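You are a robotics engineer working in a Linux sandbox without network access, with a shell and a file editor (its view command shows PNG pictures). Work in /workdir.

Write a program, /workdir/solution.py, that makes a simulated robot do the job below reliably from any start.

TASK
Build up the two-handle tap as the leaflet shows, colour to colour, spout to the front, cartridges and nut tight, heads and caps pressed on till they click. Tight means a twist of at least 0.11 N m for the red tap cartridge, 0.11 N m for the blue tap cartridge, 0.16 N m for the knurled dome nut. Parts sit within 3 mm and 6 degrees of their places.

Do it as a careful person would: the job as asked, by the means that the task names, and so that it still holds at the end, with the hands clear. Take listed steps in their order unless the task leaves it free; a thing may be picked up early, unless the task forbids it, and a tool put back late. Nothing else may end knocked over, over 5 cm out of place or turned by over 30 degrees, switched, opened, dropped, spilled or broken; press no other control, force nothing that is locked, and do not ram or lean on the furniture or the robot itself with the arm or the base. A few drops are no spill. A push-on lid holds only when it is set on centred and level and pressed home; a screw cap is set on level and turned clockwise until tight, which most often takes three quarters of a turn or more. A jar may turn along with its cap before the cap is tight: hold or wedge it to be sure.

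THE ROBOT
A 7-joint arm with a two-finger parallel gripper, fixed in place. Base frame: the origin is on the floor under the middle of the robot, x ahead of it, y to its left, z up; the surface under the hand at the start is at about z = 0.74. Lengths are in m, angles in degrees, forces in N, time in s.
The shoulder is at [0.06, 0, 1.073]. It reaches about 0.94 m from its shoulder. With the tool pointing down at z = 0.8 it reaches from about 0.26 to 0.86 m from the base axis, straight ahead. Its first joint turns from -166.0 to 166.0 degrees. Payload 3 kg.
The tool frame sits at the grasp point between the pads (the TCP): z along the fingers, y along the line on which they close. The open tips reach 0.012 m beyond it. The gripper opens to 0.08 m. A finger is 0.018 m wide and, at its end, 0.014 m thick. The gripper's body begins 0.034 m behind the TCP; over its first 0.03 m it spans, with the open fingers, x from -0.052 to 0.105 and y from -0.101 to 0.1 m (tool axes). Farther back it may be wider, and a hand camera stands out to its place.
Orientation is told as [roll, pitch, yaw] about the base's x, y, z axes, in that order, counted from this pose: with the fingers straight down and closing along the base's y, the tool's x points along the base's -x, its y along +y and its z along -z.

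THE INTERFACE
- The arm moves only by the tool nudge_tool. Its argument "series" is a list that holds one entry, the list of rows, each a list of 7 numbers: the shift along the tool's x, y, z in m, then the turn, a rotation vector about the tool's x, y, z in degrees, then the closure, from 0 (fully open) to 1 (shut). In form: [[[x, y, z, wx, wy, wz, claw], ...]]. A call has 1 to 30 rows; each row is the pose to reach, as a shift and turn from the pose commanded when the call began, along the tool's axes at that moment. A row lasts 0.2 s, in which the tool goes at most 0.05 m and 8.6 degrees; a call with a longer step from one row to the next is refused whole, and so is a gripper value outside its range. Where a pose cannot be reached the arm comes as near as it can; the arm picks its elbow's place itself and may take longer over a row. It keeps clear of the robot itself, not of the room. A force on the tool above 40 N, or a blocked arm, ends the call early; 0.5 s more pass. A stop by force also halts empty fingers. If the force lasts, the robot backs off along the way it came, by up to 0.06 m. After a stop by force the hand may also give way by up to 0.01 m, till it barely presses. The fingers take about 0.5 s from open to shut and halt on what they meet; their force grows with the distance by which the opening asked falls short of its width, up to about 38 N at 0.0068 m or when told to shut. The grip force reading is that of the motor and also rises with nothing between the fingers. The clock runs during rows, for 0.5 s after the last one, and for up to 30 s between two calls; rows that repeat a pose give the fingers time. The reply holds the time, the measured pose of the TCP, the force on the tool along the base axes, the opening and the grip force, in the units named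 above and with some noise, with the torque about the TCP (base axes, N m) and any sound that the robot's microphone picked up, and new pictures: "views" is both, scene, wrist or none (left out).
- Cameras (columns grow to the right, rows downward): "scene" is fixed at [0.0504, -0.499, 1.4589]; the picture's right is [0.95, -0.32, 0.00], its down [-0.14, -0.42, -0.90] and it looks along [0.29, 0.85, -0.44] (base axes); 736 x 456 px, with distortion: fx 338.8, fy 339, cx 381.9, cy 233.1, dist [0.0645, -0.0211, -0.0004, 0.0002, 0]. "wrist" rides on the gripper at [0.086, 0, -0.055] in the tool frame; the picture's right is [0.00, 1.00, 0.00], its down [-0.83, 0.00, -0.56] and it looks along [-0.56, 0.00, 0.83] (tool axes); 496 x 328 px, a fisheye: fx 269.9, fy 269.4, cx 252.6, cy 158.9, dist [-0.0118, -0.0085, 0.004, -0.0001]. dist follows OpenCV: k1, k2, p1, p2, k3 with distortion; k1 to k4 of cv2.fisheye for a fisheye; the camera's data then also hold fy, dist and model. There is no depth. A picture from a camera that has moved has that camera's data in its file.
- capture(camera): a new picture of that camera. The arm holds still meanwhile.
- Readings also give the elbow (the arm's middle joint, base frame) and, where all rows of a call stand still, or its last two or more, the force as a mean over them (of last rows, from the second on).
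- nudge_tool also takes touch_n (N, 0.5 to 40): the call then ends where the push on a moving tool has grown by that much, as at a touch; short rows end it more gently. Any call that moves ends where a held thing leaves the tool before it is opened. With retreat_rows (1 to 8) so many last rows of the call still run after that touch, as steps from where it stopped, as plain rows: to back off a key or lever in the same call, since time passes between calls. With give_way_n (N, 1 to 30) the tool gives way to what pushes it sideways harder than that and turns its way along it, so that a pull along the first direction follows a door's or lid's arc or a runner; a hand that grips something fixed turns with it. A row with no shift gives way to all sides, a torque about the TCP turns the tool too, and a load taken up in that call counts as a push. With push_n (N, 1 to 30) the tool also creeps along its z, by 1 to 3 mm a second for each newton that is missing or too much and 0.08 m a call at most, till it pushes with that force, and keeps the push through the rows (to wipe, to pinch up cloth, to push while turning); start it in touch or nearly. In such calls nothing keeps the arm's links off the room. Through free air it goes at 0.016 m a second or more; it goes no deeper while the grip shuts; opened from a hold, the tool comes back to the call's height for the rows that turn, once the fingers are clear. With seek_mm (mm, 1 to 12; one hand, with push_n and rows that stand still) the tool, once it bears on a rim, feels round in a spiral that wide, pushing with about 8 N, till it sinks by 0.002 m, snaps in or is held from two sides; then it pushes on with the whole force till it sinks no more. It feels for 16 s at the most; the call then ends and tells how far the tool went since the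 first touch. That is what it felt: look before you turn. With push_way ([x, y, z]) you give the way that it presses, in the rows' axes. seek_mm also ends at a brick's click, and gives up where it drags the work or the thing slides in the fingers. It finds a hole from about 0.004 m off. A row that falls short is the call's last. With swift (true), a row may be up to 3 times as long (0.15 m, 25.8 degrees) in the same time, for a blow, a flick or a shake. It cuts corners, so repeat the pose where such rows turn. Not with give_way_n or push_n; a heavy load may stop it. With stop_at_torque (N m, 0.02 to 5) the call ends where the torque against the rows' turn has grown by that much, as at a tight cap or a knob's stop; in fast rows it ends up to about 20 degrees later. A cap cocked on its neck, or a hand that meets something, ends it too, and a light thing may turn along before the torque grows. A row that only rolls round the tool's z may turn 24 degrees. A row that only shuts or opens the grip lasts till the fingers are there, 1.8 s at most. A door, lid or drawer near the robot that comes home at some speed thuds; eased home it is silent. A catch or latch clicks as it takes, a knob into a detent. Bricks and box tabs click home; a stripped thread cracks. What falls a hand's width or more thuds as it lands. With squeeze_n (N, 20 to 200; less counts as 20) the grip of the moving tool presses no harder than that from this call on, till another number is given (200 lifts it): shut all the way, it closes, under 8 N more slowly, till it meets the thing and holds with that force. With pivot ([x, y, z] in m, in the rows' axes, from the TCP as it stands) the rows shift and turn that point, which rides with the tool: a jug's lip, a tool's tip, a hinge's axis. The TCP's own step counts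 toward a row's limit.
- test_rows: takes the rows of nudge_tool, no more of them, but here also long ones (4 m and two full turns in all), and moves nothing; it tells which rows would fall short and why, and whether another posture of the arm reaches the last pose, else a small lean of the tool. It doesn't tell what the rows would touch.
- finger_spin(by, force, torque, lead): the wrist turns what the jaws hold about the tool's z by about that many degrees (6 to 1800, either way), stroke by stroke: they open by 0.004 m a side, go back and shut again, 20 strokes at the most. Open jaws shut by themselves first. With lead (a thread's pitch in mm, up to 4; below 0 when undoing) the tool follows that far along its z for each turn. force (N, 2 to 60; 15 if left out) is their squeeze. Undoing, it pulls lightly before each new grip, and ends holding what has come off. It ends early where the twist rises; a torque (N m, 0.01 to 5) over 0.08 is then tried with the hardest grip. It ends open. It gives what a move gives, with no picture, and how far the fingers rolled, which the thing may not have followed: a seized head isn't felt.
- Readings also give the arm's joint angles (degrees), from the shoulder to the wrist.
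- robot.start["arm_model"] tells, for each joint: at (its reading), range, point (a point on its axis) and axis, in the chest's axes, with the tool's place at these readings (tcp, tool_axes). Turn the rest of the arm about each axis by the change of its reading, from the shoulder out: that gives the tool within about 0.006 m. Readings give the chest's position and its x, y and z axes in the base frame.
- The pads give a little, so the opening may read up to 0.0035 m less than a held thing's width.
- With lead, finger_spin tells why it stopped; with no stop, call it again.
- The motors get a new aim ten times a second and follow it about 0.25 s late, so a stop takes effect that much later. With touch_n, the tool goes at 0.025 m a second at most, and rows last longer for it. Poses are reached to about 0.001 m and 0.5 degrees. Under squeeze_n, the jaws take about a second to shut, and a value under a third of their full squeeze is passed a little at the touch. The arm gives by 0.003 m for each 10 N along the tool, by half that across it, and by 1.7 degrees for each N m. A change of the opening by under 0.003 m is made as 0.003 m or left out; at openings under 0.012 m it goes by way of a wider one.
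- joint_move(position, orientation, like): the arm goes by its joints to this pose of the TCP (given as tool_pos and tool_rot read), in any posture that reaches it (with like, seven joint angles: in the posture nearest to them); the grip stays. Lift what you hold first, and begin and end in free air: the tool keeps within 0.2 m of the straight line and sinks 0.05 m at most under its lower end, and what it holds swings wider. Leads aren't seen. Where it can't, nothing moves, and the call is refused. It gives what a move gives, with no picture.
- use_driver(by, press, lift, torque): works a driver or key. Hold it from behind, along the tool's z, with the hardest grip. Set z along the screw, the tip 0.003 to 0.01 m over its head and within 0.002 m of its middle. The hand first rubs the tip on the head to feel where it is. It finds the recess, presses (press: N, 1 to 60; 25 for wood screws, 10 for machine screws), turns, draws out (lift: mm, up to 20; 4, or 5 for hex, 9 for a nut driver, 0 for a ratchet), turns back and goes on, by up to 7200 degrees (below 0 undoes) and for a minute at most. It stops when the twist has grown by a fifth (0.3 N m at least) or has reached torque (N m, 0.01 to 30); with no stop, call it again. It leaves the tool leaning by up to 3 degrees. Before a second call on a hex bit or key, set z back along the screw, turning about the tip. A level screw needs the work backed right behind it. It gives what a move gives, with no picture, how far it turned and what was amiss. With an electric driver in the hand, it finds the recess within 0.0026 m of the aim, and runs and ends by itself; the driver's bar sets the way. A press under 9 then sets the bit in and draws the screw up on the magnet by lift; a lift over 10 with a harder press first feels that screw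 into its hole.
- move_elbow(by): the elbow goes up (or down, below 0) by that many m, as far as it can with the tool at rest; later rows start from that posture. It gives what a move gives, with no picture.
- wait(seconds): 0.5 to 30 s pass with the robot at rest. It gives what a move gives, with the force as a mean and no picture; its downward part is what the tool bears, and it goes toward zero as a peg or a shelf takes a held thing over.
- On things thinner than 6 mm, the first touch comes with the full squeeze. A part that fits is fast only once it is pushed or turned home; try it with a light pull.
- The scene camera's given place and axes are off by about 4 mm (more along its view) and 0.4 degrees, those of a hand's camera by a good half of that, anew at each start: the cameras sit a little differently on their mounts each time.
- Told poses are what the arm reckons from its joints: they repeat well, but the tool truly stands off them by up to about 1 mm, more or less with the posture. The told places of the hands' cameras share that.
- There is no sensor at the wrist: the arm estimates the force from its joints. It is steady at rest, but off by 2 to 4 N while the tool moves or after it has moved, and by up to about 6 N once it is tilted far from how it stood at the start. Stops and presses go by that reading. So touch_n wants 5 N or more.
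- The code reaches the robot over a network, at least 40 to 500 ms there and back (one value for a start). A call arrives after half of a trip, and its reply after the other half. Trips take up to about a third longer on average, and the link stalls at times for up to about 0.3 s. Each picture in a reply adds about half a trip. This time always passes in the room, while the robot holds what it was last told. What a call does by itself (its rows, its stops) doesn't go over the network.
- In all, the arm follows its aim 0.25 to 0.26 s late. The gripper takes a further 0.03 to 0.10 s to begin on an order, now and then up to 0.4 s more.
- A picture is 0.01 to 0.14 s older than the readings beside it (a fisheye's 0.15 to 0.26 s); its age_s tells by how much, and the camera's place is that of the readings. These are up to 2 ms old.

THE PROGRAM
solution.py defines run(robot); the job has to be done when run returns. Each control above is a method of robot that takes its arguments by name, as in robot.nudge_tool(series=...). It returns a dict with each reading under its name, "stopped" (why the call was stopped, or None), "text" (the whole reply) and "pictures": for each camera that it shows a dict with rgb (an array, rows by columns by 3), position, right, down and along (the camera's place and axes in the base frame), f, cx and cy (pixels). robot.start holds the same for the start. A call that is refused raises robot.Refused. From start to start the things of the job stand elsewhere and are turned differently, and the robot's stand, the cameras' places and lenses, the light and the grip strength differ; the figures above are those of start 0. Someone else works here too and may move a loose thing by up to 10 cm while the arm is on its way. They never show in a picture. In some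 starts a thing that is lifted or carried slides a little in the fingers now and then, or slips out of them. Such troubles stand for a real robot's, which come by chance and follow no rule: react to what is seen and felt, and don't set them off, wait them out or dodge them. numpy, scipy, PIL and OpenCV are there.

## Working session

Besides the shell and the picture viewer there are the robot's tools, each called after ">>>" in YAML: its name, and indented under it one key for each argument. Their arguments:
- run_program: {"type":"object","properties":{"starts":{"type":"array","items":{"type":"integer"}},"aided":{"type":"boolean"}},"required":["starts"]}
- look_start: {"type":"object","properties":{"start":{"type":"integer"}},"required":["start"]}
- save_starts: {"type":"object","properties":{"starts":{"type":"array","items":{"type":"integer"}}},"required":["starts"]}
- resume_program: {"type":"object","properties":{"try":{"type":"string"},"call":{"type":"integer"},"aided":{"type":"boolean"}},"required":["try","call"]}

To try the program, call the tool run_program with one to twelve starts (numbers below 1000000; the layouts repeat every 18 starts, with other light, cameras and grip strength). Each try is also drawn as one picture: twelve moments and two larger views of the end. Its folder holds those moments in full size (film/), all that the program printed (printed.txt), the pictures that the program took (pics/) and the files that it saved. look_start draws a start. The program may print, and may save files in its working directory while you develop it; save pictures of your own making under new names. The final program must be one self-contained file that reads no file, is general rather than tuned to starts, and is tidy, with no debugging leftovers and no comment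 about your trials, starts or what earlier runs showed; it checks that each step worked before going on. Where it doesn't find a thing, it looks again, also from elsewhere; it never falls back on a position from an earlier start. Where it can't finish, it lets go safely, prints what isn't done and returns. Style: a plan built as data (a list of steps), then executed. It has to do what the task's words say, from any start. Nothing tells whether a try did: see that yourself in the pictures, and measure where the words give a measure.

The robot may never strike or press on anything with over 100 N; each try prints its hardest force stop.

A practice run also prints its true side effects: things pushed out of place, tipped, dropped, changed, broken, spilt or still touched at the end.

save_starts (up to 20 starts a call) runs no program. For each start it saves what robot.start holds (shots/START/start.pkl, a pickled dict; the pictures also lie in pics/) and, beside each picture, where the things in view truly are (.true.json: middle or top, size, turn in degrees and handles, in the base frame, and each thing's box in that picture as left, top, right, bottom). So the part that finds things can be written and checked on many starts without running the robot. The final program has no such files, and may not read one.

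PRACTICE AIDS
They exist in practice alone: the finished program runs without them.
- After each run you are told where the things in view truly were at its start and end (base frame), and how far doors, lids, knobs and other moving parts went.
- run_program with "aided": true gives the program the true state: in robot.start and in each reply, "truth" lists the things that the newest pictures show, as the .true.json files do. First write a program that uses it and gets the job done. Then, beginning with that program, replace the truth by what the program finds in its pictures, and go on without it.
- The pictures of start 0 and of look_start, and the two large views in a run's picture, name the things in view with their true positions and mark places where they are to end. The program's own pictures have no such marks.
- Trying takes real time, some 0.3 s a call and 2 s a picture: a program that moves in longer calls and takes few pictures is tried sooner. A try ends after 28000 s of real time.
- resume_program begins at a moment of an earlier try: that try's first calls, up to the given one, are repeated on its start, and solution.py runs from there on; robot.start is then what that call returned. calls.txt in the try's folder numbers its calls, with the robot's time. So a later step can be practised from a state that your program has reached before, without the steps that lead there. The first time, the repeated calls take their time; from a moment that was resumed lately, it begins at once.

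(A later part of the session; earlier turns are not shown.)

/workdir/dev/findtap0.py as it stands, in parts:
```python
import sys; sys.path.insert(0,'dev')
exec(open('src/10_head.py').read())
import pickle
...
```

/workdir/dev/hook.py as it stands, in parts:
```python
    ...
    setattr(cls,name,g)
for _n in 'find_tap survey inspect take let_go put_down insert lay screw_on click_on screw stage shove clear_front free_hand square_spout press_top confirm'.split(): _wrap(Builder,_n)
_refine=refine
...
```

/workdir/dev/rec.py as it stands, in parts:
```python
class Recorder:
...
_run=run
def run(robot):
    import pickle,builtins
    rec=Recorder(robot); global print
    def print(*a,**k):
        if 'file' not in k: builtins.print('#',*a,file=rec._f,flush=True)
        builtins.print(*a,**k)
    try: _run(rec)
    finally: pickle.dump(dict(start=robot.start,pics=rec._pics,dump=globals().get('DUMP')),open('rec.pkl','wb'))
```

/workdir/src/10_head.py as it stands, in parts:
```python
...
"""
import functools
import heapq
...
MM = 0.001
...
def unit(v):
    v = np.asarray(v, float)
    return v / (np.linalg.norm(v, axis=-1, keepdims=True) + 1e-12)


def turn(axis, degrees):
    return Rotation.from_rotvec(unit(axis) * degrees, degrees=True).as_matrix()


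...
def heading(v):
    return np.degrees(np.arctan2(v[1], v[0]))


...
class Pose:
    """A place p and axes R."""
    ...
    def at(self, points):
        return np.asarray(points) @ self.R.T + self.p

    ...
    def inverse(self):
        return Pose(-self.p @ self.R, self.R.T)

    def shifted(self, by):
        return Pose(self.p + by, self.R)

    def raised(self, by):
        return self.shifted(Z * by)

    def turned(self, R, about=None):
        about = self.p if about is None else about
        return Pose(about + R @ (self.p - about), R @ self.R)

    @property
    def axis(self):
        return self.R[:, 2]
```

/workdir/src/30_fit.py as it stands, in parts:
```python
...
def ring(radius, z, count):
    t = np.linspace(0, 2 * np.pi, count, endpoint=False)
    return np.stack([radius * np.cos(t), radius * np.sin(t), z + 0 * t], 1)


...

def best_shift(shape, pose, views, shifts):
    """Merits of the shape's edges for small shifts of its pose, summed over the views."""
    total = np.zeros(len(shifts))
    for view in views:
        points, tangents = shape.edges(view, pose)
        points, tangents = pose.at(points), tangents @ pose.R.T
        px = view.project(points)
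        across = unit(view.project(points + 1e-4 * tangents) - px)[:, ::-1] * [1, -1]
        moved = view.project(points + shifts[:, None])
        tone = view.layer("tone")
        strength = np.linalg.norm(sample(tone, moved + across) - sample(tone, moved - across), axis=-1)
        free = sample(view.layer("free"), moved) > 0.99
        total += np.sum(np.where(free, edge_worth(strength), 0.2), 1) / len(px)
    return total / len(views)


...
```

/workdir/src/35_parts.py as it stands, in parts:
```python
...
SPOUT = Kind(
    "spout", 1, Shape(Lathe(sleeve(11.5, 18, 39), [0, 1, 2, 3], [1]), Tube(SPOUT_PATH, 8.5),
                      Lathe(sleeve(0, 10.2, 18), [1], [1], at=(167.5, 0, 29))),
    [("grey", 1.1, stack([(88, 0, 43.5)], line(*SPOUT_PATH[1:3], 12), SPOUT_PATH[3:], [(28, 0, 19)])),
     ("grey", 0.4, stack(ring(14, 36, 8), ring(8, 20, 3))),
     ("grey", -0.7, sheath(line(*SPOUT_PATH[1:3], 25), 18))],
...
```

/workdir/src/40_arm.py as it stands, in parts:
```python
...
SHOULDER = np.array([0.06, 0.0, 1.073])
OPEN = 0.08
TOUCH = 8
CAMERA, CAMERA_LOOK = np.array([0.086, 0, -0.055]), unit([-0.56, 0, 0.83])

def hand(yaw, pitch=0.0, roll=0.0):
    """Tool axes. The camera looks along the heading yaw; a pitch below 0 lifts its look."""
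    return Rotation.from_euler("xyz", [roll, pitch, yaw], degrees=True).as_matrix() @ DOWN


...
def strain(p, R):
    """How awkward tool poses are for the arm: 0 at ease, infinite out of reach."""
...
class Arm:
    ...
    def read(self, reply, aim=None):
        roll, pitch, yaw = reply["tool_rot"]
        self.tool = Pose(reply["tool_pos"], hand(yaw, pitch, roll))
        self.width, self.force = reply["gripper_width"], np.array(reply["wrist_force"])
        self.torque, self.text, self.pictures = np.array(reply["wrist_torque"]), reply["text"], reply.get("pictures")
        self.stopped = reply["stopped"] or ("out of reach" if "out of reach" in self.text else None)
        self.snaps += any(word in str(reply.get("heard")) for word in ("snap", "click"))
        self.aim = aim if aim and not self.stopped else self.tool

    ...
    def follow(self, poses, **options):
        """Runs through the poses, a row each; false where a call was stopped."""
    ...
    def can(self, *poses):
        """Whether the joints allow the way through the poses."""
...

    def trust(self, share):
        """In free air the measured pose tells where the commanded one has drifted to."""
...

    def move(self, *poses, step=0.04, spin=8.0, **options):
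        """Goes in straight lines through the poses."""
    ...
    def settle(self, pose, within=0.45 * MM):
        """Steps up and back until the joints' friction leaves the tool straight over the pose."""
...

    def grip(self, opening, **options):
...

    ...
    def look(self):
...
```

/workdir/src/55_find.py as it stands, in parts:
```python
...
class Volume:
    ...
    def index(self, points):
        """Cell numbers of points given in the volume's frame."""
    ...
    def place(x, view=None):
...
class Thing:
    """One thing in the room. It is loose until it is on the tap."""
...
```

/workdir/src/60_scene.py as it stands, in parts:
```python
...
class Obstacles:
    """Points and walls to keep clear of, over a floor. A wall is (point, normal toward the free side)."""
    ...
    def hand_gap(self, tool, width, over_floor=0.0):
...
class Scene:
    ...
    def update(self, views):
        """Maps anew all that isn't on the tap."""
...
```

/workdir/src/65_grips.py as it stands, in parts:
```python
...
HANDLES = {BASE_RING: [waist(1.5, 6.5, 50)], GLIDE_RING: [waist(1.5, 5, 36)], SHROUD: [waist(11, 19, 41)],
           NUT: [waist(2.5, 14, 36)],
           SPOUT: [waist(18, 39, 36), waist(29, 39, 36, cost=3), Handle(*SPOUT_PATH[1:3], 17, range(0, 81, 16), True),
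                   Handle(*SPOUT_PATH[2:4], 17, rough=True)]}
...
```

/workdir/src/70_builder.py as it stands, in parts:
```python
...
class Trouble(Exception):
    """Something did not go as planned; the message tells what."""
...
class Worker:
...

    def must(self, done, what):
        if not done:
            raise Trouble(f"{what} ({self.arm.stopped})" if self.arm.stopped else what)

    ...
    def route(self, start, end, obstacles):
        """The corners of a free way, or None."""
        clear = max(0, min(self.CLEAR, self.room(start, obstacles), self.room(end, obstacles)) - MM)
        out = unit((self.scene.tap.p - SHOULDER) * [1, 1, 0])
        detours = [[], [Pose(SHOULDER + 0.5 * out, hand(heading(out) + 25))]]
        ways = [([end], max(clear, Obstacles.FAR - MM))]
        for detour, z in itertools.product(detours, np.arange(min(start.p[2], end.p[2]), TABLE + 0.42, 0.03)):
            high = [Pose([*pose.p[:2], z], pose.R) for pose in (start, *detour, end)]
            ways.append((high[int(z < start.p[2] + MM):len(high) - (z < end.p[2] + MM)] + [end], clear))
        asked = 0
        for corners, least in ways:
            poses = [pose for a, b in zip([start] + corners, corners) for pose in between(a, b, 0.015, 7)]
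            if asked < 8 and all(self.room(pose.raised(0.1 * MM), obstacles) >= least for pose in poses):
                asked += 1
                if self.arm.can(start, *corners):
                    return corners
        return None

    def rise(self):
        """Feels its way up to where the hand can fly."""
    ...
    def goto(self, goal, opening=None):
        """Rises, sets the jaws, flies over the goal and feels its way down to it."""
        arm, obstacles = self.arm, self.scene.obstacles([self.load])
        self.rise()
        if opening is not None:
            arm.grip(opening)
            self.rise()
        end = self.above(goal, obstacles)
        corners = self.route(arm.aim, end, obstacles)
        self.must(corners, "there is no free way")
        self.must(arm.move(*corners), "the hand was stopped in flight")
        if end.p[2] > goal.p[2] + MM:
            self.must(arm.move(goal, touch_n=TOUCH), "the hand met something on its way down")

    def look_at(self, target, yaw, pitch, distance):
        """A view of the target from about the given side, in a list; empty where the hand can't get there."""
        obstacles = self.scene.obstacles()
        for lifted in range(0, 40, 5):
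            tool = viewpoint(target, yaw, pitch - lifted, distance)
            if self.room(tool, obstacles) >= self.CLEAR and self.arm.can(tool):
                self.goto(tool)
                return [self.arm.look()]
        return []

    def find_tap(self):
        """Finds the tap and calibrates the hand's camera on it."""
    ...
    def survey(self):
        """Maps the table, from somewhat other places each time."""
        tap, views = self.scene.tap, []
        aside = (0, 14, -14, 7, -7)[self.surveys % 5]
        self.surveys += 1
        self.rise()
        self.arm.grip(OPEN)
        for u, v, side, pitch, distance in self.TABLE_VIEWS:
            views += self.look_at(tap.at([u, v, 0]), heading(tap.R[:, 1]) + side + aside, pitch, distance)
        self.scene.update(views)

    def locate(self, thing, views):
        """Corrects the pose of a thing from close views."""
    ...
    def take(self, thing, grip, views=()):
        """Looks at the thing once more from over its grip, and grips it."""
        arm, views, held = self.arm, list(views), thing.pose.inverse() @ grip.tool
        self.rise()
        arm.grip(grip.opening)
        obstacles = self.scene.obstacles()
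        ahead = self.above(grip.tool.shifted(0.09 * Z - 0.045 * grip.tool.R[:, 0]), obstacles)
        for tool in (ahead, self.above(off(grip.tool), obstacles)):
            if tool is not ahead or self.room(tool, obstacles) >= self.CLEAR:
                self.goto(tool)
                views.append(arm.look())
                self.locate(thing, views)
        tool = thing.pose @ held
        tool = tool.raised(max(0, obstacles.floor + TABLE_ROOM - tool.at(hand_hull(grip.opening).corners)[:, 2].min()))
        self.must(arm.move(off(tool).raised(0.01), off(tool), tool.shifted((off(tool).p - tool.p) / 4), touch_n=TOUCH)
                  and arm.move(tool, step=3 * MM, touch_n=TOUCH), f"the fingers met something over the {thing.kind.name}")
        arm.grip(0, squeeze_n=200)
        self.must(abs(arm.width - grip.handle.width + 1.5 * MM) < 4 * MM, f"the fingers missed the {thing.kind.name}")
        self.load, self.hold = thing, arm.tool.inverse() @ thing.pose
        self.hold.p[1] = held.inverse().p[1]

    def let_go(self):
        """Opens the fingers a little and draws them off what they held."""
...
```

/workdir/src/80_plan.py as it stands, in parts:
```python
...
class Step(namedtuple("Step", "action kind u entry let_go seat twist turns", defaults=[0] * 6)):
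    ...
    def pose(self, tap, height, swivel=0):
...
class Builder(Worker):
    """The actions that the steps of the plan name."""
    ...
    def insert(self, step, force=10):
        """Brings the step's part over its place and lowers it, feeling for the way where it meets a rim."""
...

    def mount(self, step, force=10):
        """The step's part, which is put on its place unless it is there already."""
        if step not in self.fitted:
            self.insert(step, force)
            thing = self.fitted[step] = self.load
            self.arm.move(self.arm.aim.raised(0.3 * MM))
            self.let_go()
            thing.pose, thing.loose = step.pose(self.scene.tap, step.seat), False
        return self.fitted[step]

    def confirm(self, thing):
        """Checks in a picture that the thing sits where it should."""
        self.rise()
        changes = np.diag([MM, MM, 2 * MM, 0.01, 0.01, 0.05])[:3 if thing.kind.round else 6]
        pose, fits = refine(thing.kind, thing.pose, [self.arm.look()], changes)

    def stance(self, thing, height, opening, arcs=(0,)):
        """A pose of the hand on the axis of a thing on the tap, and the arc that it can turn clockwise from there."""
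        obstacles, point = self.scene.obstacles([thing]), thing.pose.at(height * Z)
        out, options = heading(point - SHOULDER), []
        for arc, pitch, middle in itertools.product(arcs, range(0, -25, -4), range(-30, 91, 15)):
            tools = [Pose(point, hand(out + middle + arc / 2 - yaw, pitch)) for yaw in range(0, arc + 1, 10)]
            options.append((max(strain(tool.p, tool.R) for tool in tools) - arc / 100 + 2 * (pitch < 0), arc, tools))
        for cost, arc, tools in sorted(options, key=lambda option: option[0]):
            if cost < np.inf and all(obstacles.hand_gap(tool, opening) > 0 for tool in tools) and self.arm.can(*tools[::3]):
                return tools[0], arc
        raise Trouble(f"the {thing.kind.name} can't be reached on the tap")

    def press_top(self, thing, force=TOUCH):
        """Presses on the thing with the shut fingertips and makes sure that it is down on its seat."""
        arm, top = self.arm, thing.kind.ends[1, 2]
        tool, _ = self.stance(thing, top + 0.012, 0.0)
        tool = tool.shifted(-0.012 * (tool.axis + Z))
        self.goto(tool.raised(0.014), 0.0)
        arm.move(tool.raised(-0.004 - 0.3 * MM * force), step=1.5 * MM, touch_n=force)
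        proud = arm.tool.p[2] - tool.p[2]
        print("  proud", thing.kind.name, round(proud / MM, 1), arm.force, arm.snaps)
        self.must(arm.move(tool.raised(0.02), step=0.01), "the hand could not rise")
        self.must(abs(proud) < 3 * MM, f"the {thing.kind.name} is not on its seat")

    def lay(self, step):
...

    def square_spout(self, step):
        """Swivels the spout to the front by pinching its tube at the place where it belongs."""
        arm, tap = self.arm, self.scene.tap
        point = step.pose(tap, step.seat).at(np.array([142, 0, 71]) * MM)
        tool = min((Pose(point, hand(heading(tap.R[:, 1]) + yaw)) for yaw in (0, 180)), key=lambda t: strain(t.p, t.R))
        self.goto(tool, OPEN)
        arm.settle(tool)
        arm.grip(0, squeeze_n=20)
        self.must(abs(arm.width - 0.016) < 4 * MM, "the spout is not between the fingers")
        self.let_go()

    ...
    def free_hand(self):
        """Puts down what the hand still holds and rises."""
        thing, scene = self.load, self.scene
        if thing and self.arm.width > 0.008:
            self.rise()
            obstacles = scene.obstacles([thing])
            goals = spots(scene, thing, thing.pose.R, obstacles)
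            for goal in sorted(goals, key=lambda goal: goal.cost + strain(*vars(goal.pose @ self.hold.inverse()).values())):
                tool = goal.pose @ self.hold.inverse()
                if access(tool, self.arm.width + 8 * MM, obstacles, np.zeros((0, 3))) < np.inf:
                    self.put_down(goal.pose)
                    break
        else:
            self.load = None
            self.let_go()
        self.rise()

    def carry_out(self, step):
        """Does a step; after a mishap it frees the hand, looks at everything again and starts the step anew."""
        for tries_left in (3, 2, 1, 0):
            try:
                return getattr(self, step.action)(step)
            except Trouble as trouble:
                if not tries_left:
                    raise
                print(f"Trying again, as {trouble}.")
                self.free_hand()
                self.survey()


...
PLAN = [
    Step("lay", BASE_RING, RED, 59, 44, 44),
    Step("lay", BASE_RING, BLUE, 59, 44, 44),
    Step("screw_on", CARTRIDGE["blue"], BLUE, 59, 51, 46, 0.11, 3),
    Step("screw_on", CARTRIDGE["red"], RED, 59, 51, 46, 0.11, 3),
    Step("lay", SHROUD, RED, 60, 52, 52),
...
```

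View /workdir/dev/m.png

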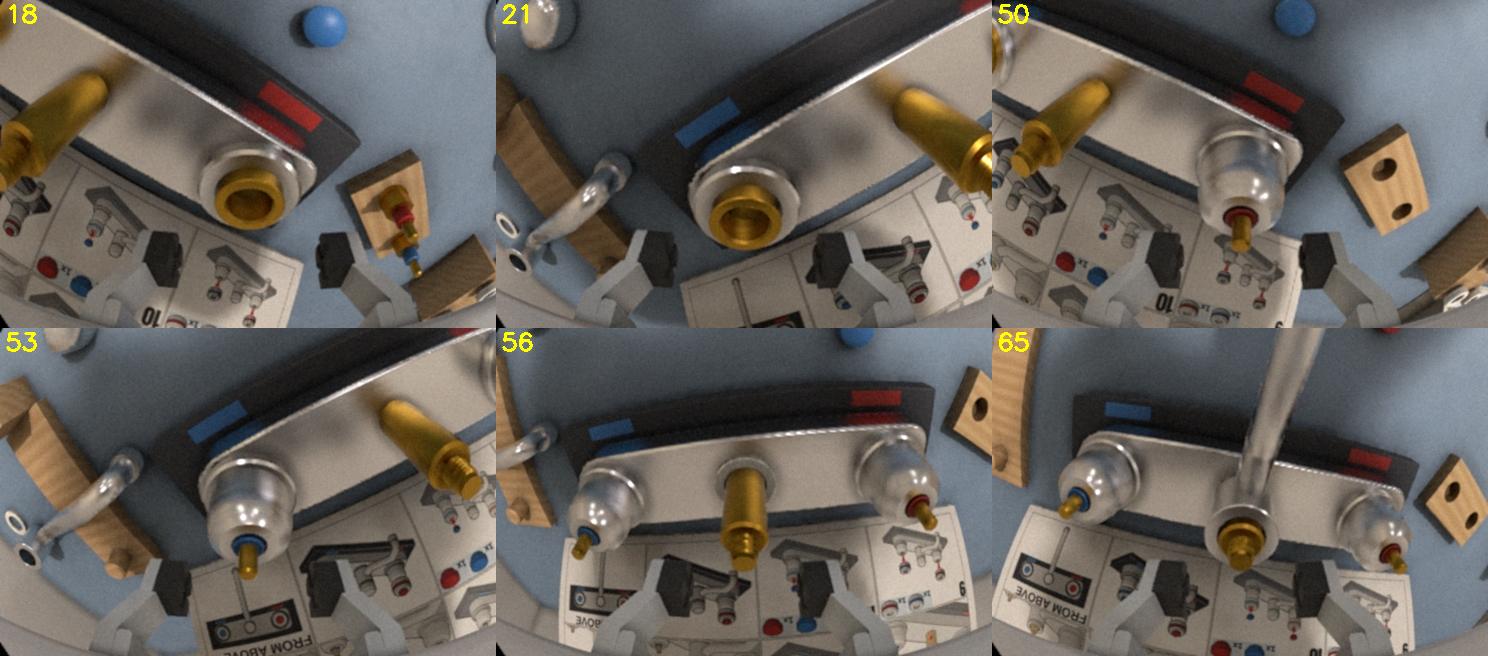

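```bash
cd /workdir; rm -rf old/src_c; cp -r src old/src_c; python - <<'E'
import re
def sub(f,a,b,n=1):
    s=open(f).read(); assert s.count(a)>=1,(f,a); open(f,'w').write(s.replace(a,b) if n==0 else s.replace(a,b,n))
f='src/30_fit.py'; s=open(f).read(); open(f,'w').write(s[:s.index('\n\ndef best_shift')])
f='src/40_arm.py'
sub(f,'''        self.torque, self.text, self.pictures = np.array(reply["wrist_torque"]), reply["text"], reply.get("pictures")
''','''        self.torque, self.text, self.pictures = np.array(reply["wrist_torque"]), reply["text"], reply.get("pictures")
        self.joints = reply["joint angles"]
''')
f='src/70_builder.py'
sub(f,'''        out = unit((self.scene.tap.p - SHOULDER) * [1, 1, 0])
        detours = [[], [Pose(SHOULDER + 0.5 * out, hand(heading(out) + 25))]]
        ways = [([end], max(clear, Obstacles.FAR - MM))]
        for detour, z in itertools.product(detours, np''','''        ways = [([end], max(clear, Obstacles.FAR - MM))]
        for detour, z in itertools.product(([], [self.home]), np''')
sub(f,'''    def must(self''','''    @property
    def home(self):
        out = unit((self.scene.tap.p - SHOULDER) * [1, 1, 0])
        return Pose(SHOULDER + 0.5 * out, hand(heading(out) + 25))

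    def must(self''')
sub(f,'''    def look_at(self''','''    def unwind(self):
        """Brings the elbow back over the hand where it has wandered aside."""
        if abs(self.arm.joints[2]) > 25:
            home, out = self.home, heading(self.home.p - SHOULDER)
            self.goto(home)
            self.arm.read(self.arm.robot.joint_move(position=home.p.tolist(), orientation=[0, 0, out + 25],
                                                    like=[out, 0, 0, 125, 0, 60, -25]))

    def look_at(self''')
sub(f,'''        self.rise()
        self.arm.grip(OPEN)
        for u, v''','''        self.rise()
        self.arm.grip(OPEN)
        self.unwind()
        for u, v''')
sub(f,'''        self.scene.update(views)
''','''        self.scene.update(views)
        self.unwind()
''')
sub(f,'''        arm.grip(0, squeeze_n=200)
''','''        arm.grip(0, squeeze_n=60 if thing.kind is SPOUT else SQUEEZE)
''')
sub('src/40_arm.py','TOUCH = 8\n','TOUCH, SQUEEZE = 8, 22\n')
f='src/80_plan.py'; s=open(f).read()
a=s.index('    def mount('); b=s.index('    def square_spout')
s=s[:a]+'''    def mount(self, step, force=10):
        """The step's part, which is put on its place unless it is there already."""
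        if step not in self.fitted:
            self.insert(step, force)
            thing = self.fitted[step] = self.load
            self.arm.move(self.arm.aim.raised(0.3 * MM))
            self.let_go()
            thing.pose, thing.loose = step.pose(self.scene.tap, step.let_go if step.turns else step.seat), False
        return self.fitted[step]

    def expect(self, step, there):
        """Gives the step's part up for lost unless it was found on its place."""
        if not there:
            self.fitted.pop(step).loose = True
            raise Trouble(f"the {step.kind.name} is not on the tap")

    def stance(self, thing, heights, opening, arcs=(0,)):
        """A pose of the hand on the axis of a thing on the tap, and the arc that it can turn clockwise from there."""
        obstacles, out, options = self.scene.obstacles([thing]), heading(thing.pose.p - SHOULDER), []
        for height, arc, pitch, middle in itertools.product(heights, arcs, range(0, -25, -4), range(-30, 91, 15)):
            tools = [Pose(thing.pose.at(height * Z), hand(out + middle + arc / 2 - yaw, pitch)) for yaw in range(0, arc + 1, 10)]
            cost = max(strain(tool.p, tool.R) for tool in tools) - arc / 100 + 2 * (pitch < 0) + 100 * height
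            options.append((cost, arc, tools))
        for cost, arc, tools in sorted(options, key=lambda option: option[0]):
            if cost < np.inf and all(obstacles.hand_gap(tool, opening) > 0 for tool in tools) and self.arm.can(*tools[::3]):
                return tools[0], arc
        raise Trouble(f"the {thing.kind.name} can't be reached on the tap")

    def press_top(self, step, force=TOUCH):
        """Presses on the step's part with the shut fingertips; returns how far it stands over its seat."""
        arm, thing = self.arm, self.fitted[step]
        thing.pose = step.pose(self.scene.tap, step.seat)
        tool, _ = self.stance(thing, [thing.kind.ends[1, 2] + 0.012], 0.0)
        tool = tool.shifted(-0.012 * (tool.axis + Z) + MM * Z)
        self.goto(tool.raised(0.018), 0.0)
        arm.move(tool.raised(-0.005 - 0.3 * MM * force), step=1.5 * MM, touch_n=force)
        proud = arm.tool.p[2] - tool.p[2]
        print("  proud", thing.kind.name, round(proud / MM, 1), arm.force, arm.snaps)
        self.must(arm.move(tool.raised(0.02), step=0.01), "the hand could not rise")
        self.expect(step, proud > -3 * MM)
        return proud

    def lay(self, step):
        """Lays the part on its place and sees that it hides the brass that it goes round."""
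        thing = self.mount(step)
        self.rise()
        view, collar = self.arm.look(), step.kind.shape.pieces[0]
        points = thing.pose.at(ring(collar.profile[0, 0], collar.height / 2, 36))
        facing = points[np.argsort(np.linalg.norm(points - view.pose.p, axis=1))[:9]]
        print("  brass", thing.kind.name, view.read("brass", facing).mean().round(2))
        self.expect(step, view.read("brass", facing).mean() < 0.6)

    def click_on(self, step):
        snaps = self.arm.snaps
        self.mount(step, 25)
        for force in (27, 33):
            proud = self.press_top(step, force)
            if self.arm.snaps > snaps:
                break
        self.must(proud < (2.5 * MM if self.arm.snaps > snaps else MM), f"the {step.kind.name} does not click home")

    def stroke(self, step, start, arc, pace):
        """Grips the part at the tool pose start, turns it by arc, in calls of pace degrees, and goes back open.

        Returns whether it was tight: then it bears the twist, and its corners wedge the fingers apart.
        """
        arm, thing, handle = self.arm, self.fitted[step], HANDLES[step.kind][0]
        rows = int(np.ceil(pace / (20 if start.axis[2] < -0.9999 else 7.5)))
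        sink = min(thing.pose.p[2] - step.pose(self.scene.tap, step.seat).p[2],
                   (step.let_go - step.seat) * MM / step.turns * arc / 360)
        poses = [(thing.pose @ start).turned(turn(Z, -arc * t)).raised(-sink * t) for t in np.linspace(0, 1, 1 + rows * arc // pace)]
        arm.opening, narrowest, tight, log = 0, OPEN, False, []
        for done in range(rows + 1, len(poses) + 1, rows):
            arm.follow(poses[done - rows - 1:done], squeeze_n=SQUEEZE + 4)
            self.must(abs(arm.width - handle.width) < 4 * MM, f"the {step.kind.name} is not between the fingers")
            narrowest = min(narrowest, arm.width)
            tight = arm.width > narrowest + 0.4 * MM and arm.torque[2] > step.twist + 0.06
            log.append(f"{arm.width*1e3:.1f}/{arm.torque[2]:.2f}")
            if tight:
                break
        if pace < arc: print("  test", step.kind.name, *log)
        thing.pose, arm.opening = thing.pose.raised(-sink), handle.width + 8 * MM
        self.must(arm.follow(poses[:done][::-1]), "the hand could not turn back")
        arm.trust(0.4)
        return tight

    def screw_on(self, step):
        """Turns the part down stroke by stroke, and on till it is tight; the fingers slip long before a thread gives."""
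        thing, handle = self.mount(step), HANDLES[step.kind][0]
        seated = Thing(step.kind, step.pose(self.scene.tap, step.seat))
        tool, arc = self.stance(thing, handle.points[0, 2] + np.array([13, 16]) * MM, handle.width + 8 * MM, (120, 60), seated)
        start = seated.pose.inverse() @ tool
        self.goto(thing.pose @ start, handle.width + 8 * MM)
        self.arm.settle(thing.pose @ start)
        while thing.pose.p[2] > seated.pose.p[2] + 0.1 * MM:
            self.stroke(step, start, arc, arc)
        for _ in range(4):
            for _ in range(240 // arc):
                self.stroke(step, start, arc, arc)
            if self.stroke(step, start, 60, 5):
                self.must(self.press_top(step) < 2 * MM, f"the {step.kind.name} is stuck over its seat")
                return
        raise Trouble(f"the {step.kind.name} does not get tight")

'''+s[b:]
s=s.replace('''    def stance(self, thing, heights, opening, arcs=(0,)):
        """A pose of the hand on the axis of a thing on the tap, and the arc that it can turn clockwise from there."""
        obstacles, out, options = self.scene.obstacles([thing]), heading(thing.pose.p - SHOULDER), []
        for height, arc, pitch, middle in itertools.product(heights, arcs, range(0, -25, -4), range(-30, 91, 15)):
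            tools = [Pose(thing.pose.at(height * Z), hand''','''    def stance(self, step, heights, opening, arcs=(0,)):
        """A pose of the hand on the axis of the step's seated part, and the arc that it can turn clockwise from there."""
        seat, obstacles = step.pose(self.scene.tap, step.seat), self.scene.obstacles([self.fitted[step]])
        out, options = heading(seat.p - SHOULDER), []
        for height, arc, pitch, middle in itertools.product(heights, arcs, range(0, -25, -4), range(-30, 91, 15)):
            tools = [Pose(seat.at(height * Z), hand''')
s=s.replace('''raise Trouble(f"the {thing.kind.name} can't be reached on the tap")''','''raise Trouble(f"the {step.kind.name} can't be reached on the tap")''')
s=s.replace('''        arm, thing = self.arm, self.fitted[step]
        thing.pose = step.pose(self.scene.tap, step.seat)
        tool, _ = self.stance(thing, [thing.kind.ends[1, 2] + 0.012], 0.0)''','''        arm, (tool, _) = self.arm, self.stance(step, [step.kind.ends[1, 2] + 0.012], 0.0)''')
s=s.replace('print("  proud", thing.kind.name','print("  proud", step.kind.name')
s=s.replace('''        seated = Thing(step.kind, step.pose(self.scene.tap, step.seat))
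        tool, arc = self.stance(thing, handle.points[0, 2] + np.array([13, 16]) * MM, handle.width + 8 * MM, (120, 60), seated)
        start = seated.pose.inverse() @ tool
''','''        seat = step.pose(self.scene.tap, step.seat)
        tool, arc = self.stance(step, handle.points[0, 2] + np.array([13, 16]) * MM, handle.width + 8 * MM, (120, 60))
        start = seat.inverse() @ tool
''').replace('seated.pose.p[2] + 0.1','seat.p[2] + 0.1')
s=s.replace('''            for goal in sorted(goals, key=lambda goal: goal.cost + strain(*vars(goal.pose @ self.hold.inverse()).values())):
                tool = goal.pose @ self.hold.inverse()
                if access''','''            tools = [goal.pose @ self.hold.inverse() for goal in goals]
            for goal, tool in sorted(zip(goals, tools), key=lambda pair: pair[0].cost + strain(pair[1].p, pair[1].R)):
                if access''')
s=s.replace('''            try:
                return getattr''','''            try:
                self.unwind()
                return getattr''')
a=s.index('def run(robot)')
s=s[:a]+'''def run(robot):
    builder, steps = Builder(robot), list(PLAN)
    try:
        builder.find_tap()
        builder.survey()
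        while steps:
            builder.carry_out(steps[0])
            steps.pop(0)
        print("The tap is built up.")
    except (Trouble, robot.Refused) as trouble:
        print(f"Giving up, as {trouble}. Not done:")
        for step in steps:
            print(f"  {step.action.replace('_', ' ')}: {step.kind.name}")
    if builder.scene:
        with contextlib.suppress(Trouble, robot.Refused):
            builder.free_hand()
            builder.goto(builder.home)
'''
open(f,'w').write(s)
sub('src/10_head.py','import functools','import contextlib\nimport functools')
E
sed -i "s/ press_top confirm'/ press_top unwind'/" dev/hook.py
dev/mk.sh 99 dev/hook.py dev/rec.py
```

```text
1832 solution.py
```

>>> run_program:
  starts: [8,4,11,5]
  aided: true

```text
start 8: the program ran to its end; ended at 882 s after 650 calls; force stops 0; side effects: none; picture: runs/035_start8/film.png
truly, at the start (base frame, m): base ring middle [0.079, 0.733, 0.744], turned -56.0 degrees; valve shroud middle [0.164, 0.55, 0.756], turned 46.0 degrees; base ring middle [0.027, 0.535, 0.744], turned -117.0 degrees; valve shroud middle [0.021, 0.446, 0.756], turned -106.0 degrees; glide ring middle [0.137, 0.466, 0.742], turned -24.0 degrees; glide ring middle [0.343, 0.552, 0.742], turned -6.0 degrees; swivel spout middle [0.632, 0.515, 0.767], turned 1.0 degrees; red tap cartridge middle [0.104, 0.64, 0.77], turned 0.0 degrees; red tap head middle [0.304, 0.445, 0.754], turned 0.0 degrees; red index cap middle [0.265, 0.534, 0.747], turned -33.0 degrees; blue tap cartridge middle [0.044, 0.64, 0.77], turned 0.0 degrees; blue tap head middle [0.232, 0.405, 0.754], turned -1.0 degrees; blue index cap middle [0.35, 0.502, 0.747], turned -5.0 degrees; knurled dome nut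 middle [0.419, 0.48, 0.752], turned -16.0 degrees; valve block middle [0.074, 0.64, 0.748], turned 0.0 degrees; green teat cover middle [-0.05, 0.42, 0.762], turned 0.0 degrees
truly, at the end (base frame, m): base ring middle [0.26, 0.625, 0.788], turned 23.0 degrees; valve shroud middle [0.261, 0.625, 0.808], turned 76.0 degrees; base ring middle [0.44, 0.626, 0.788], turned 163.0 degrees; valve shroud middle [0.44, 0.625, 0.808], turned 169.0 degrees; glide ring middle [0.35, 0.625, 0.787], turned -45.0 degrees; glide ring middle [0.35, 0.625, 0.832], turned -9.0 degrees; swivel spout middle [0.354, 0.545, 0.827], turned 3.0 degrees; red tap cartridge middle [0.26, 0.625, 0.813], turned 18.0 degrees; red tap head middle [0.07, 0.466, 0.754], turned 73.0 degrees; red index cap middle [0.47, 0.406, 0.747], turned -63.0 degrees; blue tap cartridge middle [0.44, 0.625, 0.813], turned -88.0 degrees; blue tap head middle [0.232, 0.405, 0.754], turned -1.0 degrees; blue index cap middle [0.03, 0.544, 0.747], turned 55.0 degrees; knurled dome nut middle [0.419, 0.48, 0.752], turned -16.0 degrees; valve block middle [0.075, 0.64, 0.748], turned 0.0 degrees; tap leaflet middle [0.385, 0.788, 0.873], turned 2.0 degrees
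  SLID base ring call 87 [0.2  0.69 1.77] 0 w 0.0477
  brass base ring 0.0
  brass base ring 0.0
  test blue cartridge 20.7/-0.02 20.4/0.09 20.0/0.06 19.2/-0.22 18.5/0.06 18.9/0.29 19.6/0.40
  proud blue cartridge 0.2 [ 0.1 -1.   0.6] 0
  test red cartridge 20.0/0.39 20.4/0.35 20.7/0.11 21.1/0.34
  proud red cartridge 0.1 [ 1.5 -1.   1.3] 0
  brass shroud 0.0
  SLID valve shroud call 297 [ 0.15 -0.16  0.76] -1 w 0.0392
  brass shroud 0.0
  brass glide ring 0.0
  SLID swivel spout call 435 [-1.65 -4.75  0.17] -1 w 0.0348
  brass spout 0.0
  brass glide ring 0.0
Trying again, as the fingers met something over the dome nut (stopped in row 5: the force on the tool changed by as much as was asked; the commanded pose now lies on the row's line, as far along as the tool got).
Trying again, as the fingers met something over the dome nut (stopped in row 5: the force on the tool changed by as much as was asked; the commanded pose now lies on the row's line, as far along as the tool got).
Trying again, as the fingers met something over the dome nut (stopped in row 5: the force on the tool changed by as much as was asked; the commanded pose now lies on the row's line, as far along as the tool got).
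Giving up, as the fingers met something over the dome nut (stopped in row 5: the force on the tool changed by as much as was asked; the commanded pose now lies on the row's line, as far along as the tool got). Not done:
  screw on: dome nut
  square spout: spout
  click on: red head
  click on: blue head
  click on: red cap
  click on: blue cap

start 4: the program ran to its end; ended at 658 s after 460 calls; force stops 0; side effects: none; picture: runs/035_start4/film.png
truly, at the start (base frame, m): base ring middle [0.471, 0.382, 0.744], turned 100.0 degrees; valve shroud middle [0.109, 0.676, 0.756], turned -65.0 degrees; base ring middle [0.091, 0.417, 0.744], turned 155.0 degrees; valve shroud middle [0.103, 0.32, 0.756], turned -157.0 degrees; glide ring middle [0.224, 0.351, 0.742], turned -137.0 degrees; glide ring middle [0.566, 0.292, 0.742], turned -83.0 degrees; swivel spout middle [0.65, 0.424, 0.794], turned -2.0 degrees; red tap cartridge middle [0.148, 0.517, 0.77], turned -9.0 degrees; red tap head middle [0.384, 0.352, 0.754], turned 30.0 degrees; red index cap middle [0.231, 0.444, 0.747], turned 16.0 degrees; blue tap cartridge middle [0.089, 0.527, 0.77], turned -9.0 degrees; blue tap head middle [0.295, 0.322, 0.754], turned 5.0 degrees; blue index cap middle [0.356, 0.442, 0.747], turned 18.0 degrees; knurled dome nut middle [0.564, 0.414, 0.752], turned -127.0 degrees; valve block middle [0.118, 0.522, 0.748], turned -9.0 degrees; vent tube middle [-0.007, 0.492, 0.784], turned 0.0 degrees
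truly, at the end (base frame, m): base ring middle [0.309, 0.525, 0.788], turned 161.0 degrees; valve shroud middle [0.141, 0.761, 0.756], turned -65.0 degrees; base ring middle [0.49, 0.526, 0.788], turned 67.0 degrees; valve shroud middle [0.309, 0.525, 0.808], turned 123.0 degrees; glide ring middle [0.224, 0.351, 0.742], turned -137.0 degrees; glide ring middle [0.566, 0.292, 0.742], turned -83.0 degrees; swivel spout middle [0.65, 0.424, 0.794], turned -2.0 degrees; red tap cartridge middle [0.31, 0.525, 0.813], turned 8.0 degrees; red tap head middle [0.384, 0.352, 0.754], turned 30.0 degrees; red index cap middle [0.231, 0.444, 0.747], turned 16.0 degrees; blue tap cartridge middle [0.49, 0.525, 0.813], turned -86.0 degrees; blue tap head middle [0.295, 0.322, 0.754], turned 5.0 degrees; blue index cap middle [0.356, 0.442, 0.747], turned 18.0 degrees; knurled dome nut middle [0.564, 0.414, 0.752], turned -127.0 degrees; tap leaflet middle [0.434, 0.685, 0.873], turned -2.0 degrees; valve block middle [0.118, 0.522, 0.748], turned -9.0 degrees
  brass base ring 0.02
  brass base ring 0.03
  test blue cartridge 19.9/-0.10 19.2/-0.04 18.6/0.03 18.6/0.38 19.4/0.43
  proud blue cartridge -0.4 [-0.7 -1.4  0.8] 0
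  test red cartridge 19.6/0.19 20.1/0.43
  proud red cartridge -0.2 [ 1.  -0.2  0.3] 0
Trying again, as the fingers missed the shroud.
  brass shroud 0.0
Trying again, as the shroud can't be gripped where it lies.
Trying again, as the shroud can't be gripped where it lies.
Trying again, as the shroud can't be gripped where it lies.
Giving up, as the shroud can't be gripped where it lies. Not done:
  lay: shroud
  lay: glide ring
  clear front: spout
  lay: spout
  lay: glide ring
  screw on: dome nut
  square spout: spout
  click on: red head
  click on: blue head
  click on: red cap
  click on: blue cap

start 11: the program ran to its end; ended at 1054 s after 689 calls; force stops 0; side effects: none; picture: runs/035_start11/film.png
truly, at the start (base frame, m): base ring middle [0.044, 0.66, 0.744], turned -20.0 degrees; valve shroud middle [0.196, 0.608, 0.756], turned 120.0 degrees; base ring middle [0.027, 0.529, 0.744], turned 5.0 degrees; valve shroud middle [0.062, 0.833, 0.756], turned 1.0 degrees; glide ring middle [0.106, 0.531, 0.742], turned -176.0 degrees; glide ring middle [0.394, 0.597, 0.742], turned -33.0 degrees; swivel spout middle [0.606, 0.56, 0.775], turned 48.0 degrees; red tap cartridge middle [0.14, 0.74, 0.77], turned 0.0 degrees; red tap head middle [0.337, 0.526, 0.754], turned 66.0 degrees; red index cap middle [0.257, 0.58, 0.747], turned 105.0 degrees; blue tap cartridge middle [0.08, 0.74, 0.77], turned 0.0 degrees; blue tap head middle [0.249, 0.524, 0.754], turned -12.0 degrees; blue index cap middle [0.323, 0.638, 0.747], turned -25.0 degrees; knurled dome nut middle [0.475, 0.57, 0.752], turned -17.0 degrees; spout rest middle [0.582, 0.581, 0.763], turned 14.0 degrees
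truly, at the end (base frame, m): base ring middle [0.26, 0.725, 0.788], turned -91.0 degrees; valve shroud middle [0.26, 0.725, 0.808], turned 131.0 degrees; base ring middle [0.44, 0.726, 0.788], turned -105.0 degrees; valve shroud middle [0.439, 0.726, 0.808], turned 3.0 degrees; swivel spout middle [0.349, 0.645, 0.828], turned -1.0 degrees; red tap head middle [0.26, 0.725, 0.84], turned 116.0 degrees; red index cap middle [0.26, 0.725, 0.855], turned 176.0 degrees; blue tap head middle [0.44, 0.725, 0.84], turned -2.0 degrees; blue index cap middle [0.44, 0.725, 0.855], turned -64.0 degrees; knurled dome nut middle [0.35, 0.725, 0.846], turned 15.0 degrees; green teat cover middle [-0.05, 0.52, 0.762], turned 0.0 degrees; valve block middle [0.11, 0.74, 0.748], turned 0.0 degrees; yellow teat cover middle [-0.05, 0.6, 0.762], turned 0.0 degrees
  brass base ring 0.0
  brass base ring 0.18
  test blue cartridge 21.0/0.06 20.7/0.04 20.4/0.06 19.5/0.05 18.9/-0.10 18.6/0.27 19.2/0.48
  proud blue cartridge 0.1 [-0.7  0.   0.6] 0
  test red cartridge 21.0/0.39 21.0/0.09 21.0/0.08 20.7/0.10 20.1/0.01 19.5/0.15 18.9/-0.23 18.6/0.29 19.2/0.48
  proud red cartridge -0.8 [0.  0.2 0.4] 0
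  brass shroud 0.0
Trying again, as the shroud is not where it was.
  brass shroud 0.0
  brass glide ring 0.0
  SLID swivel spout call 464 [ 0.63 -1.1   2.28] 2 w 0.0348
  SLID swivel spout call 465 [ 1.19 -1.98  0.67] -1 w 0.0348
  brass spout 0.0
  brass glide ring 0.0
  test dome nut 34.8/0.04 34.8/0.45 35.4/0.34
  proud dome nut -0.7 [-0.4 -0.2  2.4] 0
  proud red head -1.0 [-2.7 -7.9 20.9] 1
  proud blue head 1.2 [-5.2 -7.4 22.2] 2
  proud red cap -0.8 [-2.8 -5.1 20.7] 3
  proud blue cap 1.0 [-5.9 -7.7 22.4] 4
The tap is built up.

start 5: the program ran to its end; ended at 1269 s after 736 calls; force stops 0; side effects: none; picture: runs/035_start5/film.png
truly, at the start (base frame, m): base ring middle [0.323, 0.216, 0.744], turned 33.0 degrees; valve shroud middle [0.321, 0.379, 0.756], turned 77.0 degrees; base ring middle [0.505, 0.202, 0.744], turned 140.0 degrees; valve shroud middle [0.242, 0.298, 0.756], turned -73.0 degrees; glide ring middle [0.513, 0.046, 0.742], turned -17.0 degrees; glide ring middle [0.557, -0.007, 0.742], turned 96.0 degrees; swivel spout middle [0.679, -0.058, 0.794], turned -29.0 degrees; red tap cartridge middle [0.49, 0.351, 0.75], turned 38.0 degrees; red tap head middle [0.437, 0.067, 0.754], turned -49.0 degrees; red index cap middle [0.413, 0.277, 0.747], turned 60.0 degrees; blue tap cartridge middle [0.403, 0.431, 0.77], turned -45.0 degrees; blue tap head middle [0.406, 0.129, 0.754], turned -53.0 degrees; blue index cap middle [0.395, 0.202, 0.747], turned -88.0 degrees; knurled dome nut middle [0.619, 0.075, 0.752], turned -45.0 degrees
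truly, at the end (base frame, m): base ring middle [0.647, 0.167, 0.788], turned -6.0 degrees; valve shroud middle [0.519, 0.294, 0.808], turned 27.0 degrees; base ring middle [0.52, 0.294, 0.788], turned -178.0 degrees; valve shroud middle [0.646, 0.166, 0.808], turned -152.0 degrees; glide ring middle [0.583, 0.229, 0.832], turned -105.0 degrees; swivel spout middle [0.526, 0.173, 0.828], turned -45.0 degrees; red tap head middle [0.52, 0.293, 0.84], turned -70.0 degrees; red index cap middle [0.52, 0.294, 0.855], turned 80.0 degrees; blue tap head middle [0.647, 0.166, 0.84], turned -74.0 degrees; blue index cap middle [0.647, 0.166, 0.855], turned -48.0 degrees; knurled dome nut middle [0.583, 0.23, 0.846], turned -35.0 degrees; tap leaflet middle [0.702, 0.352, 0.873], turned -47.0 degrees; valve block middle [0.421, 0.411, 0.748], turned -45.0 degrees; spout rest middle [0.681, -0.054, 0.763], turned -29.0 degrees
  brass base ring 0.03
  brass base ring 0.0
  test blue cartridge 21.1/0.13 21.1/-0.03 20.7/-0.02 20.4/-0.10 19.6/0.00 18.9/-0.11 18.5/0.22 19.2/0.38
  proud blue cartridge -0.0 [1.9 2.5 0.2] 0
Trying again, as the fingers met something over the red cartridge (stopped in row 3: the force on the tool changed by as much as was asked; the commanded pose now lies on the row's line, as far along as the tool got).
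  test red cartridge 20.0/-0.05 19.2/0.00 18.5/-0.05 18.5/0.40 19.2/0.44
  proud red cartridge 0.2 [ 2.2  1.4 -0.7] 0
  brass shroud 0.0
  brass shroud 0.0
  SLID glide ring call 439 [-0.02  0.15 -1.78] 8 w 0.0344
  brass glide ring 0.0
  brass spout 0.0
  brass glide ring 0.0
  test dome nut 35.5/0.30 35.2/0.16 34.8/0.52 35.2/0.54
  proud dome nut -0.0 [0.1 1.6 1.5] 0
  proud red head -0.7 [-0.2  0.3  3.1] 1
  proud blue head -0.5 [1.2 0.6 1.9] 2
  proud red cap 0.1 [-0.1 -0.3  2.5] 3
  proud blue cap -0.0 [-0.4  1.   1.8] 4
The tap is built up.
```

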